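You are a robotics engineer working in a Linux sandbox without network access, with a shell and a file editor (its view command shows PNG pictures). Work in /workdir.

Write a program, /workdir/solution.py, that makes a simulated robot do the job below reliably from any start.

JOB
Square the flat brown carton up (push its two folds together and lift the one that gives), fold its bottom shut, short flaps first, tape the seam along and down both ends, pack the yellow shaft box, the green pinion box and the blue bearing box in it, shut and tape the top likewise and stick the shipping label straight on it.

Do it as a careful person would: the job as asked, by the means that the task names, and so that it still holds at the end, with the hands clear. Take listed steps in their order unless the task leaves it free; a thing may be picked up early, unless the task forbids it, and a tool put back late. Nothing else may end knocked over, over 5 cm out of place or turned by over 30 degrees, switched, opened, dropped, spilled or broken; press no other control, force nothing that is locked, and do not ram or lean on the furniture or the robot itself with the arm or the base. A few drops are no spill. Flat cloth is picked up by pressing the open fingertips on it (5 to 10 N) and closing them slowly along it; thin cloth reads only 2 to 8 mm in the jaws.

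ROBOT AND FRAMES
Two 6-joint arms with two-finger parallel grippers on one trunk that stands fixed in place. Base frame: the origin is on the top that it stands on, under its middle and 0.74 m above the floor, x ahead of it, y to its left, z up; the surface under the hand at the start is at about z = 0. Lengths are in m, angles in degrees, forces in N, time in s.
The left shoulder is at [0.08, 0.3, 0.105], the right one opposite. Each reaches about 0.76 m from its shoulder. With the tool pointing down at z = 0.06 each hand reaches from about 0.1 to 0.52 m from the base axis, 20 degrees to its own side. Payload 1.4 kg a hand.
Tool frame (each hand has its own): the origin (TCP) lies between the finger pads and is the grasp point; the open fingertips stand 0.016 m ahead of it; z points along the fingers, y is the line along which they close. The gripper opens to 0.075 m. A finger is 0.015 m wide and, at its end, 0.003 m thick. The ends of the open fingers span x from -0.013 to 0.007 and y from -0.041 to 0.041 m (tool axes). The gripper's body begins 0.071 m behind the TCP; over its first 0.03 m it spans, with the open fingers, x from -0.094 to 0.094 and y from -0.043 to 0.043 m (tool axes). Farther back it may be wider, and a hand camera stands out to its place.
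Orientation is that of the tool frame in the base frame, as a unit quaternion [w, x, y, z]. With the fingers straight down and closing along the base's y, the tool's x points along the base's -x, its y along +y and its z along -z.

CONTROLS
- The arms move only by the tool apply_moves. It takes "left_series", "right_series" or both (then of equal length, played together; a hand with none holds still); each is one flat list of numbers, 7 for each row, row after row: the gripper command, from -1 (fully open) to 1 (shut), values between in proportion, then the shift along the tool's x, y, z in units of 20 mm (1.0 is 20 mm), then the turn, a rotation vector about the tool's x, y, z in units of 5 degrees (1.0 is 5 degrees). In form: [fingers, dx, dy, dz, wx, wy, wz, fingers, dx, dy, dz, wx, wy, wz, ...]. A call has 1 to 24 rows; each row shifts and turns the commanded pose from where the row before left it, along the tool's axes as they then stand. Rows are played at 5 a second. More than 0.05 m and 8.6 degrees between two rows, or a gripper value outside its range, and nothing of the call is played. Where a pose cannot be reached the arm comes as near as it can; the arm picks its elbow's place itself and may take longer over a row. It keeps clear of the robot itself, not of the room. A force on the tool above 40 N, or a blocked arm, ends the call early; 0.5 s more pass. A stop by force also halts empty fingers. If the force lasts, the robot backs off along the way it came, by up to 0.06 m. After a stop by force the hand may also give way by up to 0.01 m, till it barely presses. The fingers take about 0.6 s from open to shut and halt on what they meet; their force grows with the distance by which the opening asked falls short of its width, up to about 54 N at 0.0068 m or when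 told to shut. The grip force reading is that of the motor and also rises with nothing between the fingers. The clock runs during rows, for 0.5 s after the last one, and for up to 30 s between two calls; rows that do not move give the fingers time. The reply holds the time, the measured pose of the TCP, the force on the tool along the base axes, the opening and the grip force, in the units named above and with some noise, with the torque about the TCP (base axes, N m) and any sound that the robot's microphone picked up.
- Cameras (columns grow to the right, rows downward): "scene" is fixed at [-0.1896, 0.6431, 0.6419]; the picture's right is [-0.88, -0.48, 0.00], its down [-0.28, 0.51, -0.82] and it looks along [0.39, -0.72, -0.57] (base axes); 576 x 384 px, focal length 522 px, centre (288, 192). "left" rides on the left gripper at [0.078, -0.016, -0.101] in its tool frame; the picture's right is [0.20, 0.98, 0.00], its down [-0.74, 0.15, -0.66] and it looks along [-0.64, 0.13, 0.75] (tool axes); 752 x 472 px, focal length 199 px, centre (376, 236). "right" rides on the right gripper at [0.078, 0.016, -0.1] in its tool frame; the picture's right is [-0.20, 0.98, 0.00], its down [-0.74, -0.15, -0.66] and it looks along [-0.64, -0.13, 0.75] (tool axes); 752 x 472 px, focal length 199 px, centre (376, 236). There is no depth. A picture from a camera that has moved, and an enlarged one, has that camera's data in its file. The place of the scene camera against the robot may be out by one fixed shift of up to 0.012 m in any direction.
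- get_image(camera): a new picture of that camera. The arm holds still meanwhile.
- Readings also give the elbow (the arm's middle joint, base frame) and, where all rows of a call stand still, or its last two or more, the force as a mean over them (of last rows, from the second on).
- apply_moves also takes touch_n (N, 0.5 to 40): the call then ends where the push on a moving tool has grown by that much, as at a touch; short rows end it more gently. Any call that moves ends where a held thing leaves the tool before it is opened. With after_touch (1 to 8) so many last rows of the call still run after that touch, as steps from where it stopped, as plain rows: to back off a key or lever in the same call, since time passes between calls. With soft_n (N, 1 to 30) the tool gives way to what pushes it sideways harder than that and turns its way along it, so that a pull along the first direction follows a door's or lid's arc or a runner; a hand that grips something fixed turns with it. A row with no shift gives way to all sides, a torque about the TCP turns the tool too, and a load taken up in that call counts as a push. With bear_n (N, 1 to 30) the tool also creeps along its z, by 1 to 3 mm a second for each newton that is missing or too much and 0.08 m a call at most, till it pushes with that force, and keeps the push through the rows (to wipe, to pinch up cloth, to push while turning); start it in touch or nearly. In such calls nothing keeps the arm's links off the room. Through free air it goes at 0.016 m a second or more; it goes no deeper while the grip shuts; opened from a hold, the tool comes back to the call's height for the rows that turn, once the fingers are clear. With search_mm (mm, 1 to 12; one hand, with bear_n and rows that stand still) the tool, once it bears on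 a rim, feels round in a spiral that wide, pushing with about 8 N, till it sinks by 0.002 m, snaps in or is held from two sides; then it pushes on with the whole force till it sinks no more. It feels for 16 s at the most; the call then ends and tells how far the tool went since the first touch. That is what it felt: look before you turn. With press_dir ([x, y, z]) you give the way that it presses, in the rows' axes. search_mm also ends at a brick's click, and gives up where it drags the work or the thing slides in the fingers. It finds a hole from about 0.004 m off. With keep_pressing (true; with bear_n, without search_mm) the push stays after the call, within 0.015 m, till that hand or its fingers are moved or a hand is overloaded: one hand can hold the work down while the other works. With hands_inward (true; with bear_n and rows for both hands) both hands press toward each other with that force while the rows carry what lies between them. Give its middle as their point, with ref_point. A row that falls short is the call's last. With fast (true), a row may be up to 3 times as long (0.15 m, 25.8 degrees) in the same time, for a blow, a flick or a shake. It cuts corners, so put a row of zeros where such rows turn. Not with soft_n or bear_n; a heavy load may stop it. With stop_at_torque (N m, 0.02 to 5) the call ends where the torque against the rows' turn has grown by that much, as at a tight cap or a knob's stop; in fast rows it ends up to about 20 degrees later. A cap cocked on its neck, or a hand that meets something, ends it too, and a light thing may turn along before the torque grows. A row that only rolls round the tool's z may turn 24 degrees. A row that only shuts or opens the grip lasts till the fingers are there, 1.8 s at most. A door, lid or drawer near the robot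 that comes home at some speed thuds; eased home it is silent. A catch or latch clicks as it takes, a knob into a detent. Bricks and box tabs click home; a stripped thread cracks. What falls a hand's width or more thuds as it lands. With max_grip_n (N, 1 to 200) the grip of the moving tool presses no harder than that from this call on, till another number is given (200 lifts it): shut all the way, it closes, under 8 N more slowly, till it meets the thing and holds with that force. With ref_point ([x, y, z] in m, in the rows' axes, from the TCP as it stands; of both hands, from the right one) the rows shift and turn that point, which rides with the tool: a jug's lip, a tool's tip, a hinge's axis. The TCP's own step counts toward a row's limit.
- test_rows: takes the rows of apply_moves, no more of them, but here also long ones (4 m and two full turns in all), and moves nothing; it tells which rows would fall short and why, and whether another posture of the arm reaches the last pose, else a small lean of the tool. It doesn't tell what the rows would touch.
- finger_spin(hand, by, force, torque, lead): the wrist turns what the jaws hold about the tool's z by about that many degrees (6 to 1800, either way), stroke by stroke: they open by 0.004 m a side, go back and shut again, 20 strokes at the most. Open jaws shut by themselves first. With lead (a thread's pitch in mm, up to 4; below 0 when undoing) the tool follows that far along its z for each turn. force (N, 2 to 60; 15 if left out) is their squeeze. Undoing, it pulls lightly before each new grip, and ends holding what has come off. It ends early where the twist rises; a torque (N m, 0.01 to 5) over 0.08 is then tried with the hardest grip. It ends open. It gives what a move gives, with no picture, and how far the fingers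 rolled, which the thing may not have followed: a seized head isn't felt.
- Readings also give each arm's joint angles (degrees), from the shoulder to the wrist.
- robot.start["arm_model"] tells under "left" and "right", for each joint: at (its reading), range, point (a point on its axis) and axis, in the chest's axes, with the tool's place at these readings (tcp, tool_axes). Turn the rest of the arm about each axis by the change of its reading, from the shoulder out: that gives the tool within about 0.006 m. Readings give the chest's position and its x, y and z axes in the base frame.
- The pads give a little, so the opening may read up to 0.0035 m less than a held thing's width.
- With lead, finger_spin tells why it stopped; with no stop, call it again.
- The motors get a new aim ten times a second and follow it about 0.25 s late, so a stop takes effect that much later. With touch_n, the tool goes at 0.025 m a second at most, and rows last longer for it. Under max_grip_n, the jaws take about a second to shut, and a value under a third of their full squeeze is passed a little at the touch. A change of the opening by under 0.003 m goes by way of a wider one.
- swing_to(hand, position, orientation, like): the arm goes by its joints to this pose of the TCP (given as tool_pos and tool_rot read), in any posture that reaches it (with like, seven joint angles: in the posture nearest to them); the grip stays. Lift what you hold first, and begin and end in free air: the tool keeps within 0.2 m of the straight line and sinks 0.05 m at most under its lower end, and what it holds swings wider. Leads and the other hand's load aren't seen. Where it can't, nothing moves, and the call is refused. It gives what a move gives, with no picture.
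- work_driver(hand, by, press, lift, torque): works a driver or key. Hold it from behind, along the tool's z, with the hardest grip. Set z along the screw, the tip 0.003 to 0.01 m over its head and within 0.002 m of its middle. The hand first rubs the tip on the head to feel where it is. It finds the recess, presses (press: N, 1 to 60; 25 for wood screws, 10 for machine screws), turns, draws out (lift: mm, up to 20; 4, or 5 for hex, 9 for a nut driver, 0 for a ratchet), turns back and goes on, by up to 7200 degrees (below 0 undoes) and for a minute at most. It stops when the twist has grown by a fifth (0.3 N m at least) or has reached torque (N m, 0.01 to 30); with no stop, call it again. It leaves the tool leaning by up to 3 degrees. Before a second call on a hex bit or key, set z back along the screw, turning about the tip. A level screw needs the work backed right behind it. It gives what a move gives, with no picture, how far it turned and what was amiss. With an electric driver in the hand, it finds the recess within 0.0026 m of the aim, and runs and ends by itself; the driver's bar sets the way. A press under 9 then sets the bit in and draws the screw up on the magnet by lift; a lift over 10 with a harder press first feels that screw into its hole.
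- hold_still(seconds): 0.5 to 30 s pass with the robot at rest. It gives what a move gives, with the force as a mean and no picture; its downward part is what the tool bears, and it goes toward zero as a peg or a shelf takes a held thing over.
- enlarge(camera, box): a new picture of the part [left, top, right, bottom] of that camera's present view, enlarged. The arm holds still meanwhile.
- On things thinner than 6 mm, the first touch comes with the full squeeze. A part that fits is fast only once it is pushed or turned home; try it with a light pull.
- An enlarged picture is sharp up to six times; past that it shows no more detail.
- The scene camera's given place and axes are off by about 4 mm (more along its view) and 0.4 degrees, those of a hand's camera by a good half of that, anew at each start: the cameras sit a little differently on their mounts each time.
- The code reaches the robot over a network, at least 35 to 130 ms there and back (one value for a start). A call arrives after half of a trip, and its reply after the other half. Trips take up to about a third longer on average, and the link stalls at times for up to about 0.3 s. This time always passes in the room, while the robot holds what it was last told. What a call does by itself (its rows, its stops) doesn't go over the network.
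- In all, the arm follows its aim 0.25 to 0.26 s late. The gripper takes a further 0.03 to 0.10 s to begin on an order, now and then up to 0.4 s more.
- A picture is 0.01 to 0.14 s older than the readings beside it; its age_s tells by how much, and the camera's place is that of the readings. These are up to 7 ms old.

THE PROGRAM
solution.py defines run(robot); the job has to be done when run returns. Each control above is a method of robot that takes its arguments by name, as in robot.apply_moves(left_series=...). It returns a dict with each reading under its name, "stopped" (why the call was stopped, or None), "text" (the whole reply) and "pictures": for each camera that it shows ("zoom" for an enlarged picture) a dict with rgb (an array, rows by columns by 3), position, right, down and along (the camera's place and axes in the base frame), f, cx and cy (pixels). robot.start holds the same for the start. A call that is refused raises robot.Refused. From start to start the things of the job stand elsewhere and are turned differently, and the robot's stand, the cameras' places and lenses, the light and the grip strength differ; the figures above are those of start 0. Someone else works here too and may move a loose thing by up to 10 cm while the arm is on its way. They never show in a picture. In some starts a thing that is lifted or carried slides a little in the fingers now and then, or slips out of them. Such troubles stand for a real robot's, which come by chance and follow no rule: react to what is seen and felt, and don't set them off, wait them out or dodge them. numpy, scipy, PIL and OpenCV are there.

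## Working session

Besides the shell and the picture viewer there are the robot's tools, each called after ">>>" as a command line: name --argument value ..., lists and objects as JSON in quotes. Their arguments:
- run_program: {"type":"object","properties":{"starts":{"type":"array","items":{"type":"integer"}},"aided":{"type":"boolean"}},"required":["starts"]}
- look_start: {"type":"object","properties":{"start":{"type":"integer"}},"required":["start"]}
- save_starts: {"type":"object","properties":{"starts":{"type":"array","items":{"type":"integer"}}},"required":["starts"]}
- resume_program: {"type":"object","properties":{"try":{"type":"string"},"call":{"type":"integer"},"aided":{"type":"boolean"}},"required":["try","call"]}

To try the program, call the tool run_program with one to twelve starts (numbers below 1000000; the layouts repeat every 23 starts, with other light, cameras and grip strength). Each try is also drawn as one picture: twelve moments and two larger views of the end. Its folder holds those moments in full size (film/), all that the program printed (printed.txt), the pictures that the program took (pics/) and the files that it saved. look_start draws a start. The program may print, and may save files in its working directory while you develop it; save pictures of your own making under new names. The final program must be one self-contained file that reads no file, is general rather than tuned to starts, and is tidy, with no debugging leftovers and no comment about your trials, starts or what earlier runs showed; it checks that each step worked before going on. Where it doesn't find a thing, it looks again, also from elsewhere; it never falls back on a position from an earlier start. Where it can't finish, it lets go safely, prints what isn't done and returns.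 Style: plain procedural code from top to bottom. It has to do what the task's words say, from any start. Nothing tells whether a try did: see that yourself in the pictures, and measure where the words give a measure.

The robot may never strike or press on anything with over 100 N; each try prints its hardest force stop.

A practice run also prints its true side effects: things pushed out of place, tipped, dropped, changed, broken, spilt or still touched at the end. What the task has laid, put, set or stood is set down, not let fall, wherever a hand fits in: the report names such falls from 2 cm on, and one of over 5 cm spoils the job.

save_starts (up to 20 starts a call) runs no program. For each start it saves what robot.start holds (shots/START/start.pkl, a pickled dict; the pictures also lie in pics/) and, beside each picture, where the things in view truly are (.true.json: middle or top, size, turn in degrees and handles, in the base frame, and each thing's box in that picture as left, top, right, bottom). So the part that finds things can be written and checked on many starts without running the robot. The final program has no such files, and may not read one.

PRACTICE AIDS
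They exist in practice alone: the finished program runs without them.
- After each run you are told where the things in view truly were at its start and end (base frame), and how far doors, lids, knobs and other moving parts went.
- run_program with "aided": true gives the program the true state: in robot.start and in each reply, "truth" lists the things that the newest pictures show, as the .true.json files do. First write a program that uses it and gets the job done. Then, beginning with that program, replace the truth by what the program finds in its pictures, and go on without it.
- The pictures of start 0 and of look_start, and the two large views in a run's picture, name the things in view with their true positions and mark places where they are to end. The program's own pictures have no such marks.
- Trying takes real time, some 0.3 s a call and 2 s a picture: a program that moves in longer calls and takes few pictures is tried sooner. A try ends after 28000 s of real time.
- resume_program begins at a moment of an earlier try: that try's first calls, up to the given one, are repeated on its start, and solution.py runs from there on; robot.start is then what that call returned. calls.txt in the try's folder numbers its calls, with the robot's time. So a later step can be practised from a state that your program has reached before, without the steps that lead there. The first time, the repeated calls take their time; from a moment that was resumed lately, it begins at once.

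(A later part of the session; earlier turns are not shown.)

```bash
cd /workdir && cat src/main.py src/steps.py
```

```text
# ---------------------------------------------------------------- the job

def stand_bottom_up():
    if abs(CARTON["K"][2, 1]) > 0.9:
        square_up()
    turn_over(lying_pose(), lying_pose() @ pose(-0.03 * X, rot(X, -90)))


def stand_upright():
    """End over end, in two goes."""
    R = STATE.setdefault("bottom up", level_pose(0)[:3, :3])
    turn_over(pose(WORK, rot(Z, SEAM_HEADING) @ R), pose(WORK + 0.042 * X, rot(Y, 90) @ R), pose(WORK, rot(Z, SEAM_HEADING) @ rot(Y, 180) @ R))


def let_go():
    """Take the hands off the work and put down what they hold."""
    draw_back()
    if len(LOAD[STATE["packer"]]):
        set_box_down(*STATE["picked"])
    if "gun home" in STATE:
        with_gun(put_gun_back)
    for hand in SIDE:
        travel(hand, rest_pose(hand))


STEPS = [("find the things", survey),
         ("set the small boxes aside", clear_the_middle),
         ("square the carton up", square_up),
         ("stand it bottom up", stand_bottom_up),
         ("fold the bottom shut", fold_shut),
         ("tape the bottom", tape_seam),
         ("stand it upright", stand_upright),
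         ("pack the boxes", pack),
         ("fold the top shut", fold_shut),
         ("tape the top", tape_seam),
         ("stick the label on", stick_label)]


def attempt(what, step):
    """Do a step; when it goes wrong, let go, look again and begin it anew. Tells whether it got done."""
    troubles = Trouble, STATE["robot"].Refused
    for tried in range(4):
        try:
            if tried and step is not survey:
                see_carton()
            step()
            return True
        except troubles as trouble:
            print(f"Could not {what}: {trouble}.")
            import traceback; print("      at", *[f"{f.name}:{f.lineno}" for f in traceback.extract_tb(trouble.__traceback__)][1:])  # DBG
            mark("trouble")  # DBG
            if tried >= STATE.get("patience", 9): return False  # DBG
        try:
            let_go()
        except troubles as trouble:
            print(f"Could not let go: {trouble}.")
    return False


def run(robot):
    connect(robot)
    STATE.update(taper="left", packer="right", packed=set())
    for k, (what, step) in enumerate(STEPS):
        if not attempt(what, step):
            print("Not done:", ", ".join(what for what, _ in STEPS[k:]))
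            return
        mark(what)  # DBG
    print("Done.")


# ---------------------------------------------------------------- the small boxes

def box_holds(name, tilts):
    """The tool's poses from above, in a box's frame, that take it across its width, and the cost of each."""
    length, _, height = BOXES[name]
    turn, tilt, along = grid(range(0, 360, 180 if length > 0.07 else 90), tilts, np.linspace(-0.056, 0.056, 5) if length > 0.07 and len(tilts) > 1 else 0)
    level = np.maximum(0.005 + np.abs(tilt) / 9000, height - 0.024) - height / 2
    return placing(np.outer(along, X) + np.outer(level, Z), pointing(turn, tilt, 0)), np.abs(tilt) / 150 + 300 * along ** 2


def box_balls(name, held):
    length, width, height = BOXES[name]
    ends = np.array([length - height, 0, 0]) / 2
    rows = [string_of(-ends + y * Y, ends + y * Y, 0.55 * height, 3) for y in ((height - width) / 2, (width - height) / 2)]
    return carried(held, np.vstack(rows))


def choose_hold(name, places, tilts):
    """How to hold a box, and at which of some places it can then be set down."""
    hand, (holds, cost) = STATE["packer"], box_holds(name, tilts)
    starts, ends = PLACE[name] @ holds, np.array(places)[:, None] @ holds
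    cost = cost + awkwardness(hand, np.stack([starts, shifted(starts, 0.04 * Z)], 1), GRIP[hand], [carton_at()] * 2, but=("carton", name))
    cost = cost + awkwardness(hand, ends.reshape(-1, 1, 4, 4), BOXES[name][1], [carton_at()], but=("carton", name)).reshape(len(places), -1)
    for k in np.argsort(cost.min(0)):
        print("   pick", name, k, cost[:, k].min().round(2)) if cost[:, k].min() < 6 else 0  # DBG
        if cost[:, k].min() < 6 and allowed(hand, [raised(hand, starts[k], 0.06), starts[k]]):
            return holds[k], places[cost[:, k].argmin()]
    raise NoRoom(f"the hand can't get at the {name}")


def pick_box(name, places, tilts):
    """Take a box so that it can be set down at one of the places. Returns that place and the tool's pose on the box."""
    hand, (length, width, _) = STATE["packer"], BOXES[name]
    GRIP[hand] = min(0.075, width + 0.024)
    for _ in range(4):
        held, place = choose_hold(name, places, tilts)
        planned = PLACE[name] @ held
        travel(hand, raised(hand, planned, 0.06))
        if still_there(name, hand):
            break
    else:
        raise Trouble(f"the {name} can't be made out")
    alike = PLACE[name] @ pose(R=rot(Z, range(0, 360, 180 if length > 0.07 else 90)))
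    hold = min(alike @ held, key=lambda T: gap(T, planned)[1])
    go(hand, [shifted(hold, 0.035 * Z), hold], 0.08)
    jaws(hand, 0.0, max_grip_n=30)
    if abs(opening(hand) - width) > 0.008:
        raise Slipped(f"the {name} is not in the fingers")
    carrying(hand, box_balls(name, inv(held)))
    STATE["picked"] = name, hold @ inv(held), held
    del WORLD[name]
    go(hand, raised(hand, hold, 0.06))
    return place, held


def lost(name, hand):
    """Open the hand that has missed or lost a thing, and find that again."""
    below = tool(hand)[:3, 3] * (1, 1, 0)
    carrying(hand)
    set_aim(hand, tool(hand))
    jaws(hand, 0.075)
    if AIM[hand][2, 3] < 0.07:
        go(hand, raised(hand, AIM[hand], 0.06))
    search(name, hand, below)


def set_box_down(name, place, held, over=0.05, slide=np.zeros(3)):
    """Come straight down from a height, slide the last bit and let go."""
    hand, end = STATE["packer"], place @ held
    way = [raised(hand, shifted(end, -slide), height) for height in np.linspace(over, 0.012, 1 + int(over / 0.03))]
    travel(hand, way[0])
    if over > HEIGHT:
        carton_stayed()
    if go(hand, way[1:], 0.1) and tool(hand)[2, 3] > end[2, 3] + 0.02:
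        go(hand, way[0])
        raise Trouble(f"the {name} met something on its way down")
    sh("low", [hand])  # DBG
    go(hand, shifted(end, -0.002 * Z), 0.04)
    jaws(hand, BOXES[name][1] + 0.01)
    carrying(hand)
    put(name, place)
    go(hand, way[::-1])


def move_box(name, places, tilts, *descent):
    """Carry a box to one of the places."""
    hand = STATE["packer"]
    for _ in range(4):
        try:
            set_box_down(name, *pick_box(name, places, tilts), *descent)
            print("   set", name, PLACE[name][:3, 3].round(3), {k: v for k, v in truth().get(name, {}).items() if k in ("centre", "yaw", "tilt")})  # DBG
            return
        except Slipped:
            lost(name, hand)
    raise Trouble(f"the {name} could not be moved")


# For each box: its place along and across the carton, the fingers' tilt, and how far it slides along the floor.
PACKING = ((0.035, 0.046, 13, 0.018), (0.085, -0.03, 34, 0.03), (0.018, -0.03, 13, 0.0))


def outline(T, size):
    x, y = grid(np.linspace(-0.5, 0.5, 7) * size[0], np.linspace(-0.5, 0.5, 3) * size[1])
    return carried(T, np.column_stack([x, y, 0 * x, 0 * x]))


def set_aside(name):
    """Move a box to a free spot in front of the packing arm."""
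    side, size = SIDE[STATE["packer"]], BOXES[name]
    xs, yaws = ((0.255,), (0, 180)) if size[0] > 0.07 else ((0.215, 0.287, 0.36), (0, 90, 180, 270))
    spots = [flat_pose(x, side * y, yaw, size[2] / 2) for x, y, yaw in zip(*grid(xs, (0.23, 0.308, 0.345, 0.38), yaws))]
    spots = [T for T in spots if (inv(STATE["edge"]) @ T)[0, 3] < -0.022]
    room = np.array([min(0.014, off_blocks(outline(T, size), things(name))) + 0.1 * side * T[1, 3] for T in spots])
    move_box(name, [T for T, r in zip(spots, room) if r > room.max() - 0.002], (0, 15, -15, 30, -30))


def clear_the_middle():
    for name in BOXES:
        if np.min(SIDE[STATE["packer"]] * outline(PLACE[name], BOXES[name])[:, 1]) < 0.27:
            set_aside(name)


def floor_frame():
    """On the floor of the upright carton, x along it and away from the packing arm."""
    K = CARTON["K"]
    away = bearing(K[:3, 3] - arm_base(STATE["packer"]))
    return flat_pose(K[0, 3], K[1, 3], away + wrap(bearing(K[:3, 0]) - away, 180), 2 * CARD)


def is_packed(name):
    return np.all(np.abs(at(inv(floor_frame()), PLACE[name][:3, 3]))[:2] < (LENGTH / 2, WIDTH / 2))


def look_inside():
    """Make sure that each box shows in the carton."""
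    hand, floor = STATE["packer"], floor_frame()
    picture = look(hand, at(floor, 0.36 * Z), floor[:3, 3])
    inside = sampled(picture, at(floor, np.stack(np.meshgrid(np.arange(-0.115, 0.115, 0.002), np.arange(-0.08, 0.08, 0.002), 0.025), -1)[:, :, 0]))
    for name, (length, width, _) in BOXES.items():
        share = np.count_nonzero(inside["colours"] & LOOKS[name][1][0][1]) * 0.002 ** 2 / (length * width)
        print("   inside", name, round(share, 2))  # DBG
        if share < 0.1:
            search(name, hand, floor[:3, 3])
            if not is_packed(name):
                STATE["packed"].remove(name)
                raise Trouble(f"the {name} is not in the carton")
            del WORLD[name]


def pack():
    """The long box goes along one wall and the two small ones along the other; the hand leans off the wall."""
    side = SIDE[STATE["taper"]]
    bring(level_pose(SEAM_HEADING))
    for name, (x, y, tilt, slide) in zip(BOXES, PACKING):
        if name in STATE["packed"]:
            continue
        floor = floor_frame()
        place = floor @ pose((x, side * y, BOXES[name][2] / 2 + 0.004), rot(X, 10 * side * np.sign(y)))
        how = place @ pose(R=rot(Z, range(0, 360, 180 if BOXES[name][0] > 0.07 else 90))), [tilt], 0.21, slide * floor[:3, 0]
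        try:
            move_box(name, *how)
        except NoRoom:
            set_aside(name)
            move_box(name, *how)
        STATE["packed"].add(name)
        del WORLD[name]
    look_inside()


# ---------------------------------------------------------------- squaring the carton up

WORK, SEAM_HEADING = np.array([0.25, 0.0, 0.0]), 25.0


def lying_frame():
    """On the table under the wall that the carton lies on, x toward the fold that rises."""
    x, y, _ = carton_at()[1][0][:3, 3]
    return flat_pose(x, y, bearing(CARTON["K"][:3, 0]))


def draw_to_middle():
    """Slide the flat carton under two fingertips to where both hands reach its folds."""
    goal = pose(WORK, rot(Z, 90 * SIDE[STATE["taper"]])) @ pose(0.035 * X)
    for _ in range(5):
        C = lying_frame()
        if gap(C, goal)[0] < 0.02 and gap(C, goal)[1] < 4:
            return
        path = np.array([blend(C, goal, s) for s in np.linspace(0, 1, 5)])
        options, extra = {}, {}
        for hand, spots in ((STATE["taper"], (0.11, 0.15, 0.19)), (STATE["packer"], (-0.09, -0.06))):
            x, y, toward, tilt, roll = grid(spots, (-0.03, 0.03), np.arange(0, 360, 30), (10, 25, 40), (-60, 0, 60))
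            options[hand] = path @ placing(np.column_stack([x, y, 0 * x + 0.013]), pointing(toward, tilt, roll))[:, None]
            extra[hand], GRIP[hand] = tilt / 200 - np.abs(x), 0.0
        tracks = best_pair(options, 0.0, None, extra)
        for hand in SIDE:
            travel(hand, shifted(tracks[hand][0], 0.04 * Z))
        carton_stayed()
        for hand in SIDE:
            tracks[hand] = shifted(tracks[hand], feel(hand, tracks[hand][0], -Z))
        ways = {hand: unit(track[-1, :3, 3] - track[0, :3, 3]) for hand, track in tracks.items()}
        move({hand: [pressing(hand, T, (at(T, TIP), -6 * Z + 3 * ways[hand] * (k > 0))) for k, T in enumerate(track)]
              for hand, track in tracks.items()}, 0.06)
        sh("dragged")  # DBG
        move({hand: [track[-1], shifted(track[-1], 0.05 * Z)] for hand, track in tracks.items()})
        before = CARTON["K"]
        set_carton(K=goal @ inv(C) @ before)
        see_carton((blend(before, CARTON["K"], 0.6), 2))
    raise Trouble("the flat carton does not slide")


def sheared(corner):
    """The lying carton's pose at another corner angle."""
    return CARTON["K"] @ carton_walls(CARTON["corner"])[1][0] @ inv(carton_walls(corner)[1][0])


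def push_folds_together(seconds):
    """Stop one fold with a hand, push the other one up and over, and hold the corners bent past square for a while."""
    pusher, stopper = STATE["taper"], STATE["packer"]
    C, corner = lying_frame(), CARTON["corner"]
    along, flat = C[:3, 0], corner < 15
    angles = np.array([2, 5, 10, 20, 32, 45, 60, 75, 90, 105, 118, 130])
    angles = angles if flat else np.array([corner - 10, corner - 5, *angles[angles > corner]])
    radius = WIDTH + (0.002 if flat else -0.008)
    folds = at(C, np.column_stack([LENGTH / 2 + radius * cos(angles), 0 * angles, CARD + radius * sin(angles)]))
    ways = unit(at(C, (-LENGTH / 2, 0, 0)) - folds)
    pushes = np.interp(angles, *(((2, 5, 10, 60, 90, 135), (5, 7, 10, 10, 7, 5)) if flat else ((corner, 135), (0, 5))))[:, None] * ways
    askew, tilt, lean, roll = grid((-10, 0, 10), np.arange(-10, 31, 5), np.arange(-30, 31, 10), (-90, 90))
    axes = rot(along, lean) @ pointing(bearing(-along) + askew, tilt, roll)
    options = placing((folds + 0.003 * along)[:, None], axes, TIP - 0.003 * Z)
    extra = [((tilt - np.interp(a, (10, 75), (25, 0))) / (6 + a / 4)) ** 2 + (lean / (10 + a)) ** 2 + (askew / 30) ** 2 for a in angles]
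    track = options[range(len(angles)), best_track(pusher, shifted(options, 0.01 * (Z + along)), 0.0, extra)]
    stops = placing(at(C, (-0.133, 0, 0.002)), pointing(bearing(along) + 5 * SIDE[stopper], [22, 40], 90 * SIDE[stopper]))

    beside = shifted(track[0], 0.012 * along)
    approach({stopper: [shifted(stops[0], 0.04 * Z - 0.01 * along)], pusher: [shifted(beside, 0.04 * flat * Z)]})
    carton_stayed()
    stops = shifted(stops, feel(stopper, stops[0], -Z) - 0.004 * Z)
    go(stopper, stops[0])
    if flat:
        track = shifted(track, feel(pusher, beside, -Z, 0.006, 0.024) + 0.0045 * Z)
        track = shifted(track, feel(pusher, track[0], -along, 0.012, 0.04))
    else:
        track[2:] = shifted(track[2:], -0.012 * along)
    pressed = np.array([pressing(pusher, T, (at(T, TIP), push)) for T, push in zip(track, pushes)])
    sh("in")  # DBG
    for T in pressed[:-4]:
        go(pusher, T, 0.06)
        sh("up", [pusher])  # DBG
    move({pusher: pressed[-4], stopper: stops[1]}, 0.07)
    go(pusher, pressed[-3:], 0.1)
    pause(seconds)
    sh("136")  # DBG
    go(pusher, shifted(tool(pusher), np.outer((0, 0.04, 0.11), along) + np.outer((0, 0.04, 0.08), Z)), 0.06)
    nudge(stopper, 0.05 * Z - 0.04 * along)
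    others = [(sheared(angle), angle) for angle in (2, 50)]
    set_carton(K=shifted(sheared(85), -0.01 * along), corner=85)
    see_carton(*others)
    sh("rest", [])  # DBG


def lying_pose():
    return pose(WORK, rot(Z, 90 * SIDE[STATE["taper"]])) @ pose(0.03 * X, rot(X, -90))


def square_up():
    """The card springs back, but less each time that it is bent."""
    for _ in range(8):
        if CARTON["corner"] > 86:
            return
        if CARTON["corner"] < 15:
            draw_to_middle()
        elif gap(on_table(lying_pose()), sheared(90))[0] > 0.04 or gap(lying_pose(), CARTON["K"])[1] > 10:
            bring(lying_pose())
        push_folds_together(np.clip(0.6 * (84 - CARTON["corner"]), 0.5, 7))
    raise Trouble("the carton does not stay square")
```

```bash
cd /workdir && cat src/carton.py && cat parts.txt
```

```text
# ---------------------------------------------------------------- handling the carton

CARTON = {"K": None, "corner": 2.0, "bottom": [0.0] * 4, "top": [0.0] * 4}
END = {"bottom": -1, "top": 1}


def carton_at(**changes):
    return carton_blocks(**{**CARTON, **changes})


def set_carton(**changes):
    CARTON.update(changes)
    WORLD["carton"] = carton_at()


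def upper_end():
    return "top" if CARTON["K"][2, 2] > 0 else "bottom"


def on_table(K, height=0.0, **changes):
    lowest = min(T[2, 3] - np.abs(T[2, :3]) @ half for T, half in carton_at(K=K, **changes))
    return shifted(K, (height - lowest) * Z)


def facing(K, long):
    """Which of the two long or the two short walls is on each hand's side."""
    k = int(long)
    if (K @ carton_walls(90)[k][0])[1, 0] < 0:
        k += 2
    return {"left": k, "right": (k + 2) % 4}


def squeeze_plan(goal, lift):
    """Both hands' poses before, on and after two walls. To lift, the fingers stand steeply: only their ends have grip."""
    K = CARTON["K"]
    share = np.clip(np.arange(-2, 9) / 6, 0, 1)
    path = np.array([K, K] + [on_table(blend(K, goal, s), lift) for s in share[2:-2]] + [goal, goal])
    tilts = np.linspace(-1, 1, 9) * (32 if lift else 72)
    toward, first, last = grid(np.arange(0, 360, 10), tilts, tilts)
    apart = np.outer([0.025] + [0] * 9 + [0.025], Z)
    holds = touching(apart, pointing(toward[:, None], first[:, None] + np.outer(last - first, share), 0), -Z, 0.06)
    room = np.array([0, 0.07, 0.036]) - 0.03 * np.abs(np.column_stack([0 * toward, cos(toward), sin(toward)]))
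    handy = sum(T[2, :3] * max(0, 0.12 - T[2, 3]) + T[0, :3] * max(0, 0.3 - T[0, 3]) * (lift > 0) for T in (K, goal))
    options, outward = {}, {}
    for hand, k in facing(path[5], abs(path[5, 1, 1]) > abs(path[5, 1, 0])).items():
        wall = carton_walls(CARTON["corner"])[k][0]
        spots = pose(X * CARD / 2 + np.clip(handy @ wall[:3, :3], -room, room), frame(X, Y))
        options[hand], outward[hand] = path @ wall @ spots[:, None] @ holds, (path @ wall)[:, :3, 0]
    extra = (0.3 if lift else 0.8) * sin(toward) ** 4 + (first / 90) ** 4 + (last / 90) ** 4 + ((last - first) / 80) ** 2
    return best_pair(options, 0.06, [carton_at(K=T) for T in path], dict.fromkeys(SIDE, extra)), outward


def carry(goal):
    """Take the carton between both hands and slide it to another pose, or lift it if it is to be tipped."""
    goal = on_table(goal)
    lift = 0.015 if goal[2, :3] @ CARTON["K"][2, :3] < 0.9 else 0.0
    tracks, outward = squeeze_plan(goal, lift)
    for hand in SIDE:
        GRIP[hand] = 0.06
        travel(hand, tracks[hand][0])
    carton_stayed()
    pressed = {hand: [pressing(hand, shifted(T, -0.004 * out), (at(T, TIP), -6 * out)) for T, out in zip(tracks[hand], outward[hand])]
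               for hand in SIDE}
    move({hand: [tracks[hand][1], pressed[hand][1]] for hand in SIDE}, 0.06)
    sh("squeeze")  # DBG
    move({hand: pressed[hand][2:6] for hand in SIDE}, 0.06, 22)
    sh("half")  # DBG
    move({hand: pressed[hand][6:-1] for hand in SIDE}, 0.06, 22)
    sh("carried")  # DBG
    move({hand: tracks[hand][-2:] for hand in SIDE}, 0.06)
    set_carton(K=goal)


def level_pose(yaw):
    """The carton the same way up as it is, in the work place and with its length along a heading."""
    K = CARTON["K"]
    return pose(WORK, rot(Z, yaw + 180 * round((bearing(K[:3, 0]) - yaw) / 180)) @ rot(X, 0 if K[2, 2] > 0 else 180))


def bring(goal):
    """Carry the carton to a pose, until it is seen to stand there."""
    for _ in range(4):
        before = CARTON["K"]
        distance, angle = gap(before, on_table(goal))
        if distance < 0.015 and angle < 6:
            return
        try:
            carry(goal)
        except NoRoom:
            carry(shifted(goal, 0.02 * X))
        see_carton((before, CARTON["corner"]))
        sh("brought", [])  # DBG
        if CARTON["K"][2, :3] @ goal[2, :3] < 0.9:
            break
    raise Trouble("the carton did not go where it should")


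def turn_over(*poses):
    """Bring the carton to one pose after the other, from the one that has the same side up as it has now."""
    for K in poses[np.argmax([K[2, :3] @ CARTON["K"][2, :3] for K in poses]):]:
        bring(K)


def hinge_frame(end, k):
    """A flap's hinge: x outward, z along the open flap."""
    T, _, height = carton_walls(CARTON["corner"])[k]
    return CARTON["K"] @ T @ pose(END[end] * height / 2 * Z, rot(X, 0 if end == "top" else 180))


def flaps_at(angles):
    """The carton's blocks when some of the upper flaps, given by number, stand at other angles."""
    end = upper_end()
    return carton_at(**{end: [angles.get(k, now) for k, now in enumerate(CARTON[end])]})


def flap_options(k, angles, aside=0.0):
    """Ways to bend an upper flap with shut fingers: poses before it and on it, their cost, and the forces needed."""
    askew, tilt, raising, roll = grid(np.arange(-90, 91, 10), np.arange(20, 61, 5), (0, 15), np.arange(-45, 46, 15))
    hinge = hinge_frame(upper_end(), k)
    F = hinge @ pose(aside * Y, rot(Y, -angles))
    F[0] = F[0] @ pose(0.025 * X)
    axes = pointing((bearing(-hinge[:3, 0]) + askew)[:, None], tilt[:, None] - np.outer(raising, angles / 135), roll[:, None])
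    pushes = -np.interp(angles, (0, 30, 90), (1, 4, 4.5))[:, None] * F[:, :3, 0]
    return touching((F @ [CARD / 2, 0, 0.072, 1])[:, :3], axes, -F[:, :3, 0], 0.0), (askew / 100) ** 2 + (roll / 100) ** 2, pushes


def sweep(first, last, count=10):
    return np.array([first, *np.linspace(first, last, count)])


def approach(tracks):
    for hand, track in tracks.items():
        GRIP[hand] = 0.0
        travel(hand, track[0])


def bend(tracks, pushes, seconds):
    if move({hand: [pressing(hand, T, (at(T, TIP), push)) for T, push in zip(track, pushes[hand])][1:] for hand, track in tracks.items()}, 0.08):
        raise Trouble("a hand met something at the flaps")
    pause(seconds)
    sh("bent")  # DBG


def crease_short_flaps():
    """Bend both in so far that they spring back to level.

    Over the packed boxes the far one can't go that far. It is held down until a long flap leans over it."""
    taper, packer = STATE["taper"], STATE["packer"]
    flaps, side = facing(CARTON["K"], False), facing(CARTON["K"], True)[packer]
    packed = upper_end() == "top"
    angles = {taper: sweep(0, 133 if packed else 148), packer: sweep(0, 148)}
    options, extra, pushes = {}, {}, {}
    for hand in SIDE:
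        options[hand], extra[hand], pushes[hand] = flap_options(flaps[hand], angles[hand], 0.025 * SIDE[taper] * packed)
    if packed:
        extra[taper] = extra[taper] + awkwardness(taper, options[taper][:, -1:], 0.0, [flaps_at({side: 50, flaps[taper]: 140})])
    tracks = best_pair(options, 0.0, [flaps_at({flaps[taper]: a, flaps[packer]: b}) for a, b in zip(angles[taper], angles[packer])], extra)
    approach(tracks)
    carton_stayed()
    bend(tracks, pushes, 4)
    if packed:
        low = tracks[taper][-1]
        move({packer: tracks[packer][-2:3:-1], taper: [pressing(taper, low, (at(low, TIP), -9 * Z))] * 6}, 0.12)
        set_carton(top=[{flaps[taper]: 133, flaps[packer]: 88}.get(k, 0) for k in range(4)])
        sh("held")  # DBG
        ways, cost, push = flap_options(side, sweep(0, 50, 4))
        track = best_option(packer, ways, 0.0, [flaps_at({side: a}) for a in sweep(0, 50, 4)], [body_now(taper)] * 5, cost)
        approach({packer: track})
        bend({packer: track}, {packer: push}, 3)
        go(packer, track[-2:0:-1])
        tracks = {taper: np.array([*tracks[taper], low])}
    move({hand: track[-2:3:-1] for hand, track in tracks.items()}, 0.12)
    sh("free")  # DBG
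    set_carton(**{upper_end(): [28 * (packed and k == side) if k % 2 else 88 for k in range(4)]})


def crease_long_flaps():
    """Bend both down flat; they spring back half way."""
    flaps = facing(CARTON["K"], True)
    angles = {hand: sweep(min(CARTON[upper_end()][k], 25), 90, 7) for hand, k in flaps.items()}
    options, extra, pushes = {}, {}, {}
    for hand in SIDE:
        options[hand], extra[hand], pushes[hand] = flap_options(flaps[hand], angles[hand])
    tracks = best_pair(options, 0.0, [flaps_at({flaps["left"]: a, flaps["right"]: b}) for a, b in zip(angles["left"], angles["right"])], extra)
    approach(tracks)
    carton_stayed()
    bend(tracks, pushes, 4)
    move({hand: track[-2:1:-1] for hand, track in tracks.items()}, 0.12)
    sh("free")  # DBG
    set_carton(**{upper_end(): [88, 50, 88, 50]})
src/kin.py src/shapes.py src/motion.py src/pictures.py src/calibrate.py src/fit.py src/see.py src/carton.py src/steps.py src/tape.py src/label.py src/main.py
```

```bash
cd /workdir && cat src/motion.py
```

```text
# ---------------------------------------------------------------- moving

STATE = {}
AIM, TOLD, GRIP = {}, {}, {}        # for each hand: the pose wanted, the pose told to the motors, the opening
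LOAD, WEIGHT = {}, {}               # for each hand: balls that fill what it holds, and its weight
HOME, EYE = {}, {}                  # for each hand: its pose as read at the start, and its camera's pose on it
WORLD = {}                          # for each thing: the blocks to keep clear of
STIFFNESS = np.array([80.0, 80.0, 80.0, 10.0, 10.0, 10.0])     # of the joints, N m per radian


class Slipped(Trouble):
    """A held thing left the fingers."""


class NoRoom(Trouble):
    """No posture of the arm will do."""


def note(reply):
    STATE["reply"], STATE["still"] = reply, False
    return reply


def pause(seconds):
    note(STATE["robot"].hold_still(seconds=seconds))
    STATE["still"] = True


def reading(hand, reply):
    w, x, y, z = reply[hand + "_tool_rot"]
    return pose(reply[hand + "_tool_pos"], Rotation.from_quat([x, y, z, w]).as_matrix())


def tool(hand):
    return as_true(hand, reading(hand, STATE["reply"]))


def opening(hand):
    return STATE["reply"][hand + "_width"]


def force(hand):
    reply = STATE["reply"]
    return np.array(reply.get(hand + "_mean force", reply[hand + "_ft_force"]))


def lag(hand, point=TIP):
    """How far a point of the tool is from where it was told to be."""
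    return at(tool(hand), point) - at(AIM[hand], point)


def carrying(hand, balls=np.zeros((0, 4)), weight=0.0):
    LOAD[hand], WEIGHT[hand] = balls, weight


def connect(robot):
    STATE["robot"] = robot
    note(robot.start)
    for hand in SIDE:
        carrying(hand)
        set_aim(hand, tool(hand))
        GRIP[hand], HOME[hand] = 0.075, reading(hand, robot.start)
        if hand not in robot.start["pictures"]: continue  # DBG
        EYE[hand] = inv(HOME[hand]) @ given_pose(robot.start["pictures"][hand])


def placing(point, R, local=TIP):
    """The tool pose with axes R that brings a point of the tool to a place."""
    return pose(point - R @ np.asarray(local, float), R)


def reachable(hand, T):
    """The pose itself, or the one that the joints' limits allow in its stead."""
    q, margin = inverse(hand, T)
    if margin >= 0.5:
        return T
    print("clipped", hand, T[:3, 3].round(3), q.round(0), round(margin, 1))  # DBG
    if margin < -15:
        raise Trouble(f"the {hand} arm does not reach")
    low, high = joint_limits(hand)
    low[2] = 24
    return forward(hand, np.clip(q, low + 0.6, high - 0.6))[0]


def pressing(hand, T, *loads):
    """The command that makes the soft arm stand at T while it exerts forces, each given with its point."""
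    q = inverse(hand, T)[0]
    _, (shoulder, elbow, wrist, centre) = forward(hand, q)
    across = heading(q[0] + 90)
    axes = np.array([Z, across, across, across, unit(np.cross(centre - wrist, across)), -T[:3, 2]])
    points = np.array([arm_base(hand), shoulder, elbow, wrist, centre, centre])
    torque = sum(np.cross(axes, point - points) @ push for point, push in loads)
    low, high = joint_limits(hand)
    return forward(hand, np.clip(q + np.degrees(torque / STIFFNESS), low + 1, high - 1))[0]


def with_load(hand, T, sign=1):
    """The command that makes up for the weight of what the hand holds (or, with -1, the outcome of a command)."""
    return pressing(hand, T, (at(T, LOAD[hand][:, :3].mean(0)), sign * WEIGHT[hand] * Z)) if WEIGHT[hand] else T


def command(hand, T):
    return as_read(hand, with_load(hand, T))


def set_aim(hand, T):
    AIM[hand], TOLD[hand] = T, command(hand, T)


def aim_after_stop(hand, path, why):
    """Where the hand is now told to be, after a call was ended early."""
    number, here = re.search(r"row (\d+)", why), tool(hand)
    k = min(int(number.group(1)) if number else len(path), len(path) - 1)
    along = [blend(path[i - 1], path[i], s) for i in range(max(1, k - 2), k + 1) for s in np.linspace(0, 1, 21)]
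    if "out of reach" in why:
        return here if min(gap(T, here)[0] for T in along[-21:]) < 0.015 else along[-11]
    nearest = min(along, key=lambda T: np.hypot(*(np.array(gap(T, here)) * (1, 0.001))))
    if "row's line" in why:
        return nearest
    # Told to stay where it was, a loaded hand has sunk since then, unless it rests on something.
    sunk = [blend(here, with_load(hand, here), s) for s in np.linspace(0, 1, 11)]
    return with_load(hand, min(sunk, key=lambda T: min(gap(T, U)[0] for U in along[::4])), -1)


def row(hand, before, after):
    step = inv(before) @ after
    return [float(v) for v in (1 - GRIP[hand] / 0.0375, *(step[:3, 3] / 0.02), *(np.degrees(rotvec(step[:3, :3])) / 5))]


def play(tracks, **options):
    """Play equally long lists of poses, one pose a row. Returns why it stopped early, or None."""
    if any(WEIGHT[hand] for hand in tracks):
        options["fast"] = True      # In plain rows, an arm that sags under the gun may count as blocked.
    count = len(next(iter(tracks.values())))
    size = int(np.ceil(count / np.ceil(count / 24)))
    for first in range(0, count, size):
        series, paths = {}, {}
        for hand, poses in tracks.items():
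            paths[hand] = [AIM[hand]] + [reachable(hand, T) for T in poses[first:first + size]]
            rows = []
            for T in paths[hand][1:]:
                T = command(hand, T)
                stride = np.max(np.array(gap(TOLD[hand], T)) / (0.049, 8.5)) / (3 if options.get("fast") else 1)
                T = blend(TOLD[hand], T, 1 / stride) if stride > 1 else T
                rows += row(hand, TOLD[hand], T)
                TOLD[hand] = T
            series[hand + "_series"], AIM[hand] = rows, paths[hand][-1]
        reply = note(STATE["robot"].apply_moves(**series, **options))
        why = reply["stopped"] or "".join(re.findall(r"out of reach.*", reply["text"])[:1])
        for hand in SIDE:
            if why and (hand in paths or "now the measured one" in why):
                set_aim(hand, aim_after_stop(hand, paths.get(hand, [AIM[hand]] * 2), why))
        if why:
            if "as was asked" not in why: print("   stop:", why)  # DBG
            if "left the tool" in why:
                raise Slipped("it slipped out of the fingers")
            return why
    return None


def move(goals, speed=0.15, turn=35.0, **options):
    """Take one or both hands along straight lines through their poses, in step with each other."""
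    goals = {hand: np.reshape(poses, (-1, 4, 4)) for hand, poses in goals.items()}
    tracks = {hand: [AIM[hand]] for hand in goals}
    for k in range(len(next(iter(goals.values())))):
        gaps = np.array([gap(tracks[hand][-1], goals[hand][k]) for hand in goals])
        rows = max(1, int(np.ceil(5 * np.max(gaps / (speed, turn)) - 0.01)))
        for hand in goals:
            begin = tracks[hand][-1]
            tracks[hand] += [blend(begin, goals[hand][k], (i + 1) / rows) for i in range(rows)]
    return play({hand: poses[1:] for hand, poses in tracks.items()}, **options)


def go(hand, goals, speed=0.15, turn=35.0, **options):
    return move({hand: goals}, speed, turn, **options)


def nudge(hand, shift, speed=0.15, **options):
    return go(hand, shifted(AIM[hand], shift), speed, **options)


def feel(hand, T, way, before=0.012, beyond=0.018):
    """Bring the hand along a way on to what it should just touch at T; returns the shift at which it did."""
    go(hand, shifted(T, -before * way))
    depths = [-1.0]
    for _ in range(6):
        stopped = go(hand, shifted(T, beyond * way), 0.025, touch_n=5)
        depths.append((at(tool(hand), TIP) - at(T, TIP)) @ way)
        if not stopped or depths[-1] - depths[-2] < 0.002:
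            break
    print("   touch", np.round(depths[1:], 4), bool(stopped))  # DBG
    return depths[-1] * way


def jaws(hand, width, **options):
    GRIP[hand] = width
    play({hand: [AIM[hand]]}, **options)
    return opening(hand)


# ---------------------------------------------------------------- finding a way through free air

JOINT_WEIGHT = np.array([1.0, 1.0, 1.0, 0.8, 0.8, 0.6])


def gripper_balls(hand):
    return np.vstack([finger_balls(max(GRIP[hand], opening(hand))), palm_balls(hand), LOAD[hand]])


def body_now(hand):
    return arm_balls(hand, inverse(hand, tool(hand))[0], gripper_balls(hand))


def things(*but):
    return [b for name, blocks in WORLD.items() if name not in but for b in blocks]


def off_itself(hand, balls):
    """The gripper's distance from its own upper arm and foot, and the whole arm's from the mast."""
    return np.minimum.reduce([off_balls(balls[..., :-18, :], balls[..., -7:, :]), off_balls(balls[..., :-14, :], foot_balls(hand)),
                              off_blocks(balls[..., :-14, :], [foot_plate(hand)]) + 0.008, off_balls(balls, MAST)]) - 0.01


def joint_line(a, b, step):
    return np.linspace(a, b, 2 + int(np.linalg.norm((b - a) * JOINT_WEIGHT) / step))


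def plan(hand, target, wanted=0.025):
    """Joint angles that lead to a target and keep clear of everything, as far as the two ends themselves do."""
    gripper, blocks, other = gripper_balls(hand), things(), body_now(OTHER[hand])
    ends = np.array([inverse(hand, AIM[hand])[0], target])

    def room(q):
        balls = arm_balls(hand, q, gripper)
        return np.stack([off_blocks(balls[:, :-3], blocks), off_table(balls), off_balls(balls, other), off_itself(hand, balls)], -1)

    def free(q):
        away = np.linalg.norm((q[:, None] - ends) * JOINT_WEIGHT, axis=-1)
        needed = np.minimum(wanted, np.min(at_ends - 0.004 + 0.0007 * away[..., None], 1))
        back, margin = inverse(hand, forward(hand, q)[0])
        return np.all(room(q) >= needed, -1) & (np.abs(back - q).max(-1) < 1) & (margin > np.minimum(1, away.min(1) - 3))

    at_ends = room(ends)
    random, (low, high) = np.random.default_rng(0), joint_limits(hand)
    for count, spread in ((0, 0), (100, 15), (200, 30), (400, 55)):
        samples = ends[0] + random.random((count, 1)) * (ends[1] - ends[0]) + random.normal(0, spread, (count, 6))
        lifted = [inverse(hand, shifted(T, d))[0] for T in forward(hand, ends)[0] for d in (0.05 * Z, 0.12 * Z, -0.05 * T[:3, 2])]
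        samples = np.clip(np.vstack([samples, lifted]), low + 3, high - 3)
        nodes = np.vstack([ends, samples[free(samples)]])
        cost = np.linalg.norm((nodes[:, None] - nodes) * JOINT_WEIGHT, axis=-1) + 8
        tried = set()
        for _ in range(30 + 2 * count):
            before = dijkstra(cost, indices=1, return_predecessors=True)[1]
            if before[0] < 0:
                break
            path = [0]
            while path[-1] != 1:
                path.append(before[path[-1]])
            for a, b in zip(path, path[1:]):
                if (a, b) not in tried and not free(joint_line(nodes[a], nodes[b], 3.0)).all():
                    cost[a, b] = cost[b, a] = 0
                    break
                tried.add((a, b))
            else:
                return nodes[path]
    if wanted > 0.01:
        return plan(hand, target, 0.008)
    raise Trouble(f"the {hand} arm finds no free way")


def allowed(hand, poses):
    """Whether the robot would take the hand through some poses; it keeps a wide berth round the arm's foot."""
    there = forward(hand, np.linspace(*inverse(hand, [AIM[hand], poses[0]])[0], 10))[0]
    told = [TOLD[hand]] + [as_read(hand, T) for T in (*there[1:], *poses[1:])]
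    rows = [v for A, B in zip(told, told[1:]) for v in row(hand, A, B)]
    return not re.search(r"row (9|\d\d)", STATE["robot"].test_rows(**{hand + "_series": rows})["text"])


def settle(hand):
    """In free air a light hand is where it was told to be; if it seems not to be, the reckoning has strayed."""
    distance, angle = gap(tool(hand), AIM[hand])
    if distance < 0.011 and angle < 2.4:
        return False
    print(f"   settle {hand} {distance:.3f} {angle:.1f}")  # DBG
    set_aim(hand, tool(hand))
    return True


def travel(hand, goal):
    """Move a hand through free air to a pose or to joint angles; gently if it holds something."""
    target = inverse(hand, reachable(hand, goal))[0] if np.shape(goal) == (4, 4) else np.asarray(goal, float)
    loaded = len(LOAD[hand]) > 0
    stride = (0.026, 5.5) if WEIGHT[hand] else (0.04, 7.6) if loaded else (0.06, 13.0)
    strayed = False
    for _ in range(3):
        strayed = settle(hand) or strayed
        corners = plan(hand, target)
        poses = []
        for a, b in zip(corners, corners[1:]):
            fine = forward(hand, np.linspace(a, b, 11))[0]
            steps = np.array([gap(A, B) for A, B in zip(fine, fine[1:])]) / stride
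            rows = int(np.ceil(max(10 * steps.max(), np.abs(b - a).max() / 14, 0.1)))
            poses += list(forward(hand, np.linspace(a, b, rows + 1)[1:])[0])
        if not play({hand: poses}, fast=not loaded):
            if strayed and settle(hand):
                go(hand, poses[-1])
            return
        strayed = True
    raise Trouble(f"the {hand} arm met something on its way")


def raised(hand, T, height):
    """A pose so much higher, with the fingers leaning outward as far as the reach asks for."""
    across = heading(bearing(T[:3, 3] - arm_base(hand)) - 90)
    lean, yaw = grid(np.arange(0, 61, 2), np.arange(-40, 41, 5))
    options = pose(T[:3, 3] + height * Z, rot(across, lean) @ rot(Z, yaw) @ T[:3, :3])
    return options[np.argmax(np.minimum(inverse(hand, options)[1], 7) - (lean + 3 * np.abs(yaw)) / 100)]


def mirrored(hand, q):
    """A posture of the left arm, or its like for the right one."""
    return np.multiply(q, (SIDE[hand], 1, 1, 1, SIDE[hand], SIDE[hand]))


def rest_pose(hand):
    """High beside the work place, with the camera looking at it."""
    return mirrored(hand, (20, -25, 75, 80, -50, -100))


def draw_back():
    """Take the empty hands off whatever they may press on."""
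    for hand in SIDE:
        if not len(LOAD[hand]) and off_blocks(body_now(hand)[:-14], things() + [block(pose(), (3, 3, 0))]) < 0.02:
            set_aim(hand, tool(hand))
            go(hand, raised(hand, AIM[hand] @ pose(-0.025 * Z), 0.02), 0.08)


# ---------------------------------------------------------------- choosing how to hold the hand

def touching(point, R, push, width):
    """The tool poses with axes R at which the fingers, coming along push, just touch at a point."""
    balls = finger_balls(width)[:8]
    way = np.einsum("...ji,...j->...i", R, np.broadcast_to(push, R.shape[:-1]))
    ahead = np.max(way @ balls[:, :3].T + balls[:, 3], -1) - way @ TIP
    return placing(point - ahead[..., None] * push, R)


def awkwardness(hand, options, width, blocks=None, others=None, but=("carton",)):
    """For each option (a row of poses) how near it comes to joint limits and to things.

    For each pose there may be blocks that only the fingers are to touch, and the other arm's balls."""
    gripper = np.vstack([finger_balls(width), palm_balls(hand)])
    may_touch = np.maximum(0, 0.028 - 0.25 * (TIP[2] - gripper[:, 2]))
    q, margin = inverse(hand, options)
    margin = np.minimum.reduce([margin, 82 - np.abs(q[..., 4]), 170 - q[..., 2]])
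    margin = np.where(np.abs(np.diff(q, axis=1)).max((1, 2), initial=0) > 75, -90, margin.min(1))
    cost = 100 - margin
    best = np.argsort(-margin)[:600]
    best = best[margin[best] > 0]
    room = np.ones(len(best))
    for k in range(options.shape[1] if len(best) else 0):
        balls = arm_balls(hand, q[best, k], gripper)
        itself = off_itself(hand, balls)
        room = np.minimum.reduce([room, np.where(itself < 0.002, -1, itself), off_blocks(balls[:, :-3], things(*but)) - 0.002])
        balls[:, :len(gripper), 3] -= may_touch
        room = np.minimum.reduce([room, off_blocks(balls[:, :-3], blocks[k] if blocks else []), off_table(balls)])
        if others is not None:
            room = np.minimum(room, off_balls(balls, others[k]))
    cost[best] = np.exp(-margin[best] / 9) + np.exp(-np.maximum(room, -0.03) / 0.009)
    STATE["why"] = margin, dict(zip(best, room))  # DBG
    return cost


def best_option(hand, options, width, blocks=None, others=None, extra=0.0, but=("carton",)):
    cost = awkwardness(hand, options, width, blocks, others, but) + extra
    k = np.argmin(cost)
    print(f"   option {hand} {k} cost {cost[k]:.2f} margin {STATE['why'][0][k]:.0f} room {STATE['why'][1].get(k, 0):.3f}")  # DBG
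    if cost[k] > 6:
        raise NoRoom(f"the {hand} hand has no room")
    return options[k]


def best_track(hand, options, width, extra):
    """For each waypoint which of its optional poses to take, so that the joints move little in between."""
    cost = extra + np.array([awkwardness(hand, poses[:, None], width) for poses in options])
    q = inverse(hand, options)[0]
    total, before = cost[0], []
    for k in range(1, len(options)):
        steps = total[:, None] + np.sum(((q[k - 1, :, None, 3:] - q[k, None, :, 3:]) / 70) ** 2, -1)
        before.append(np.argmin(steps, 0))
        total = np.min(steps, 0) + cost[k]
    picks = [np.argmin(total)]
    for links in reversed(before):
        picks.insert(0, links[picks[0]])
    print(f"   track {hand}", np.array(picks), cost[range(len(picks)), picks].round(1))  # DBG
    if cost[range(len(picks)), picks].max() > 6:
        raise NoRoom(f"the {hand} hand has no room")
    return picks


def best_pair(options, width, blocks, extra=None):
    """One option for each hand, so that the two also keep clear of each other."""
    costs, picks, bodies = {}, {}, {}
    for hand in SIDE:
        cost = awkwardness(hand, options[hand], width, blocks) + (extra[hand] if extra else 0)
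        order = np.argsort(cost)[:400]
        picks[hand] = np.concatenate([order[:12], order[12:60:4], order[60::16]])
        costs[hand] = cost[picks[hand]]
        gripper = np.vstack([finger_balls(width)[::2], palm_balls(hand)])
        bodies[hand] = arm_balls(hand, inverse(hand, options[hand][picks[hand]])[0], gripper)[..., :-10, :]
    room = np.array([off_balls(body, bodies["right"]).min(-1) for body in bodies["left"]])
    total = costs["left"][:, None] + costs["right"] + np.exp(-np.maximum(room - 0.008, -0.03) / 0.009)
    i, j = np.unravel_index(np.argmin(total), total.shape)
    print(f"   pair {picks['left'][i]} {picks['right'][j]} cost {costs['left'][i]:.2f} {costs['right'][j]:.2f} room {room[i, j]:.3f}")  # DBG
    if total[i, j] > 8:
        raise NoRoom("the hands have no room")
    return {"left": options["left"][picks["left"][i]], "right": options["right"][picks["right"][j]]}
```

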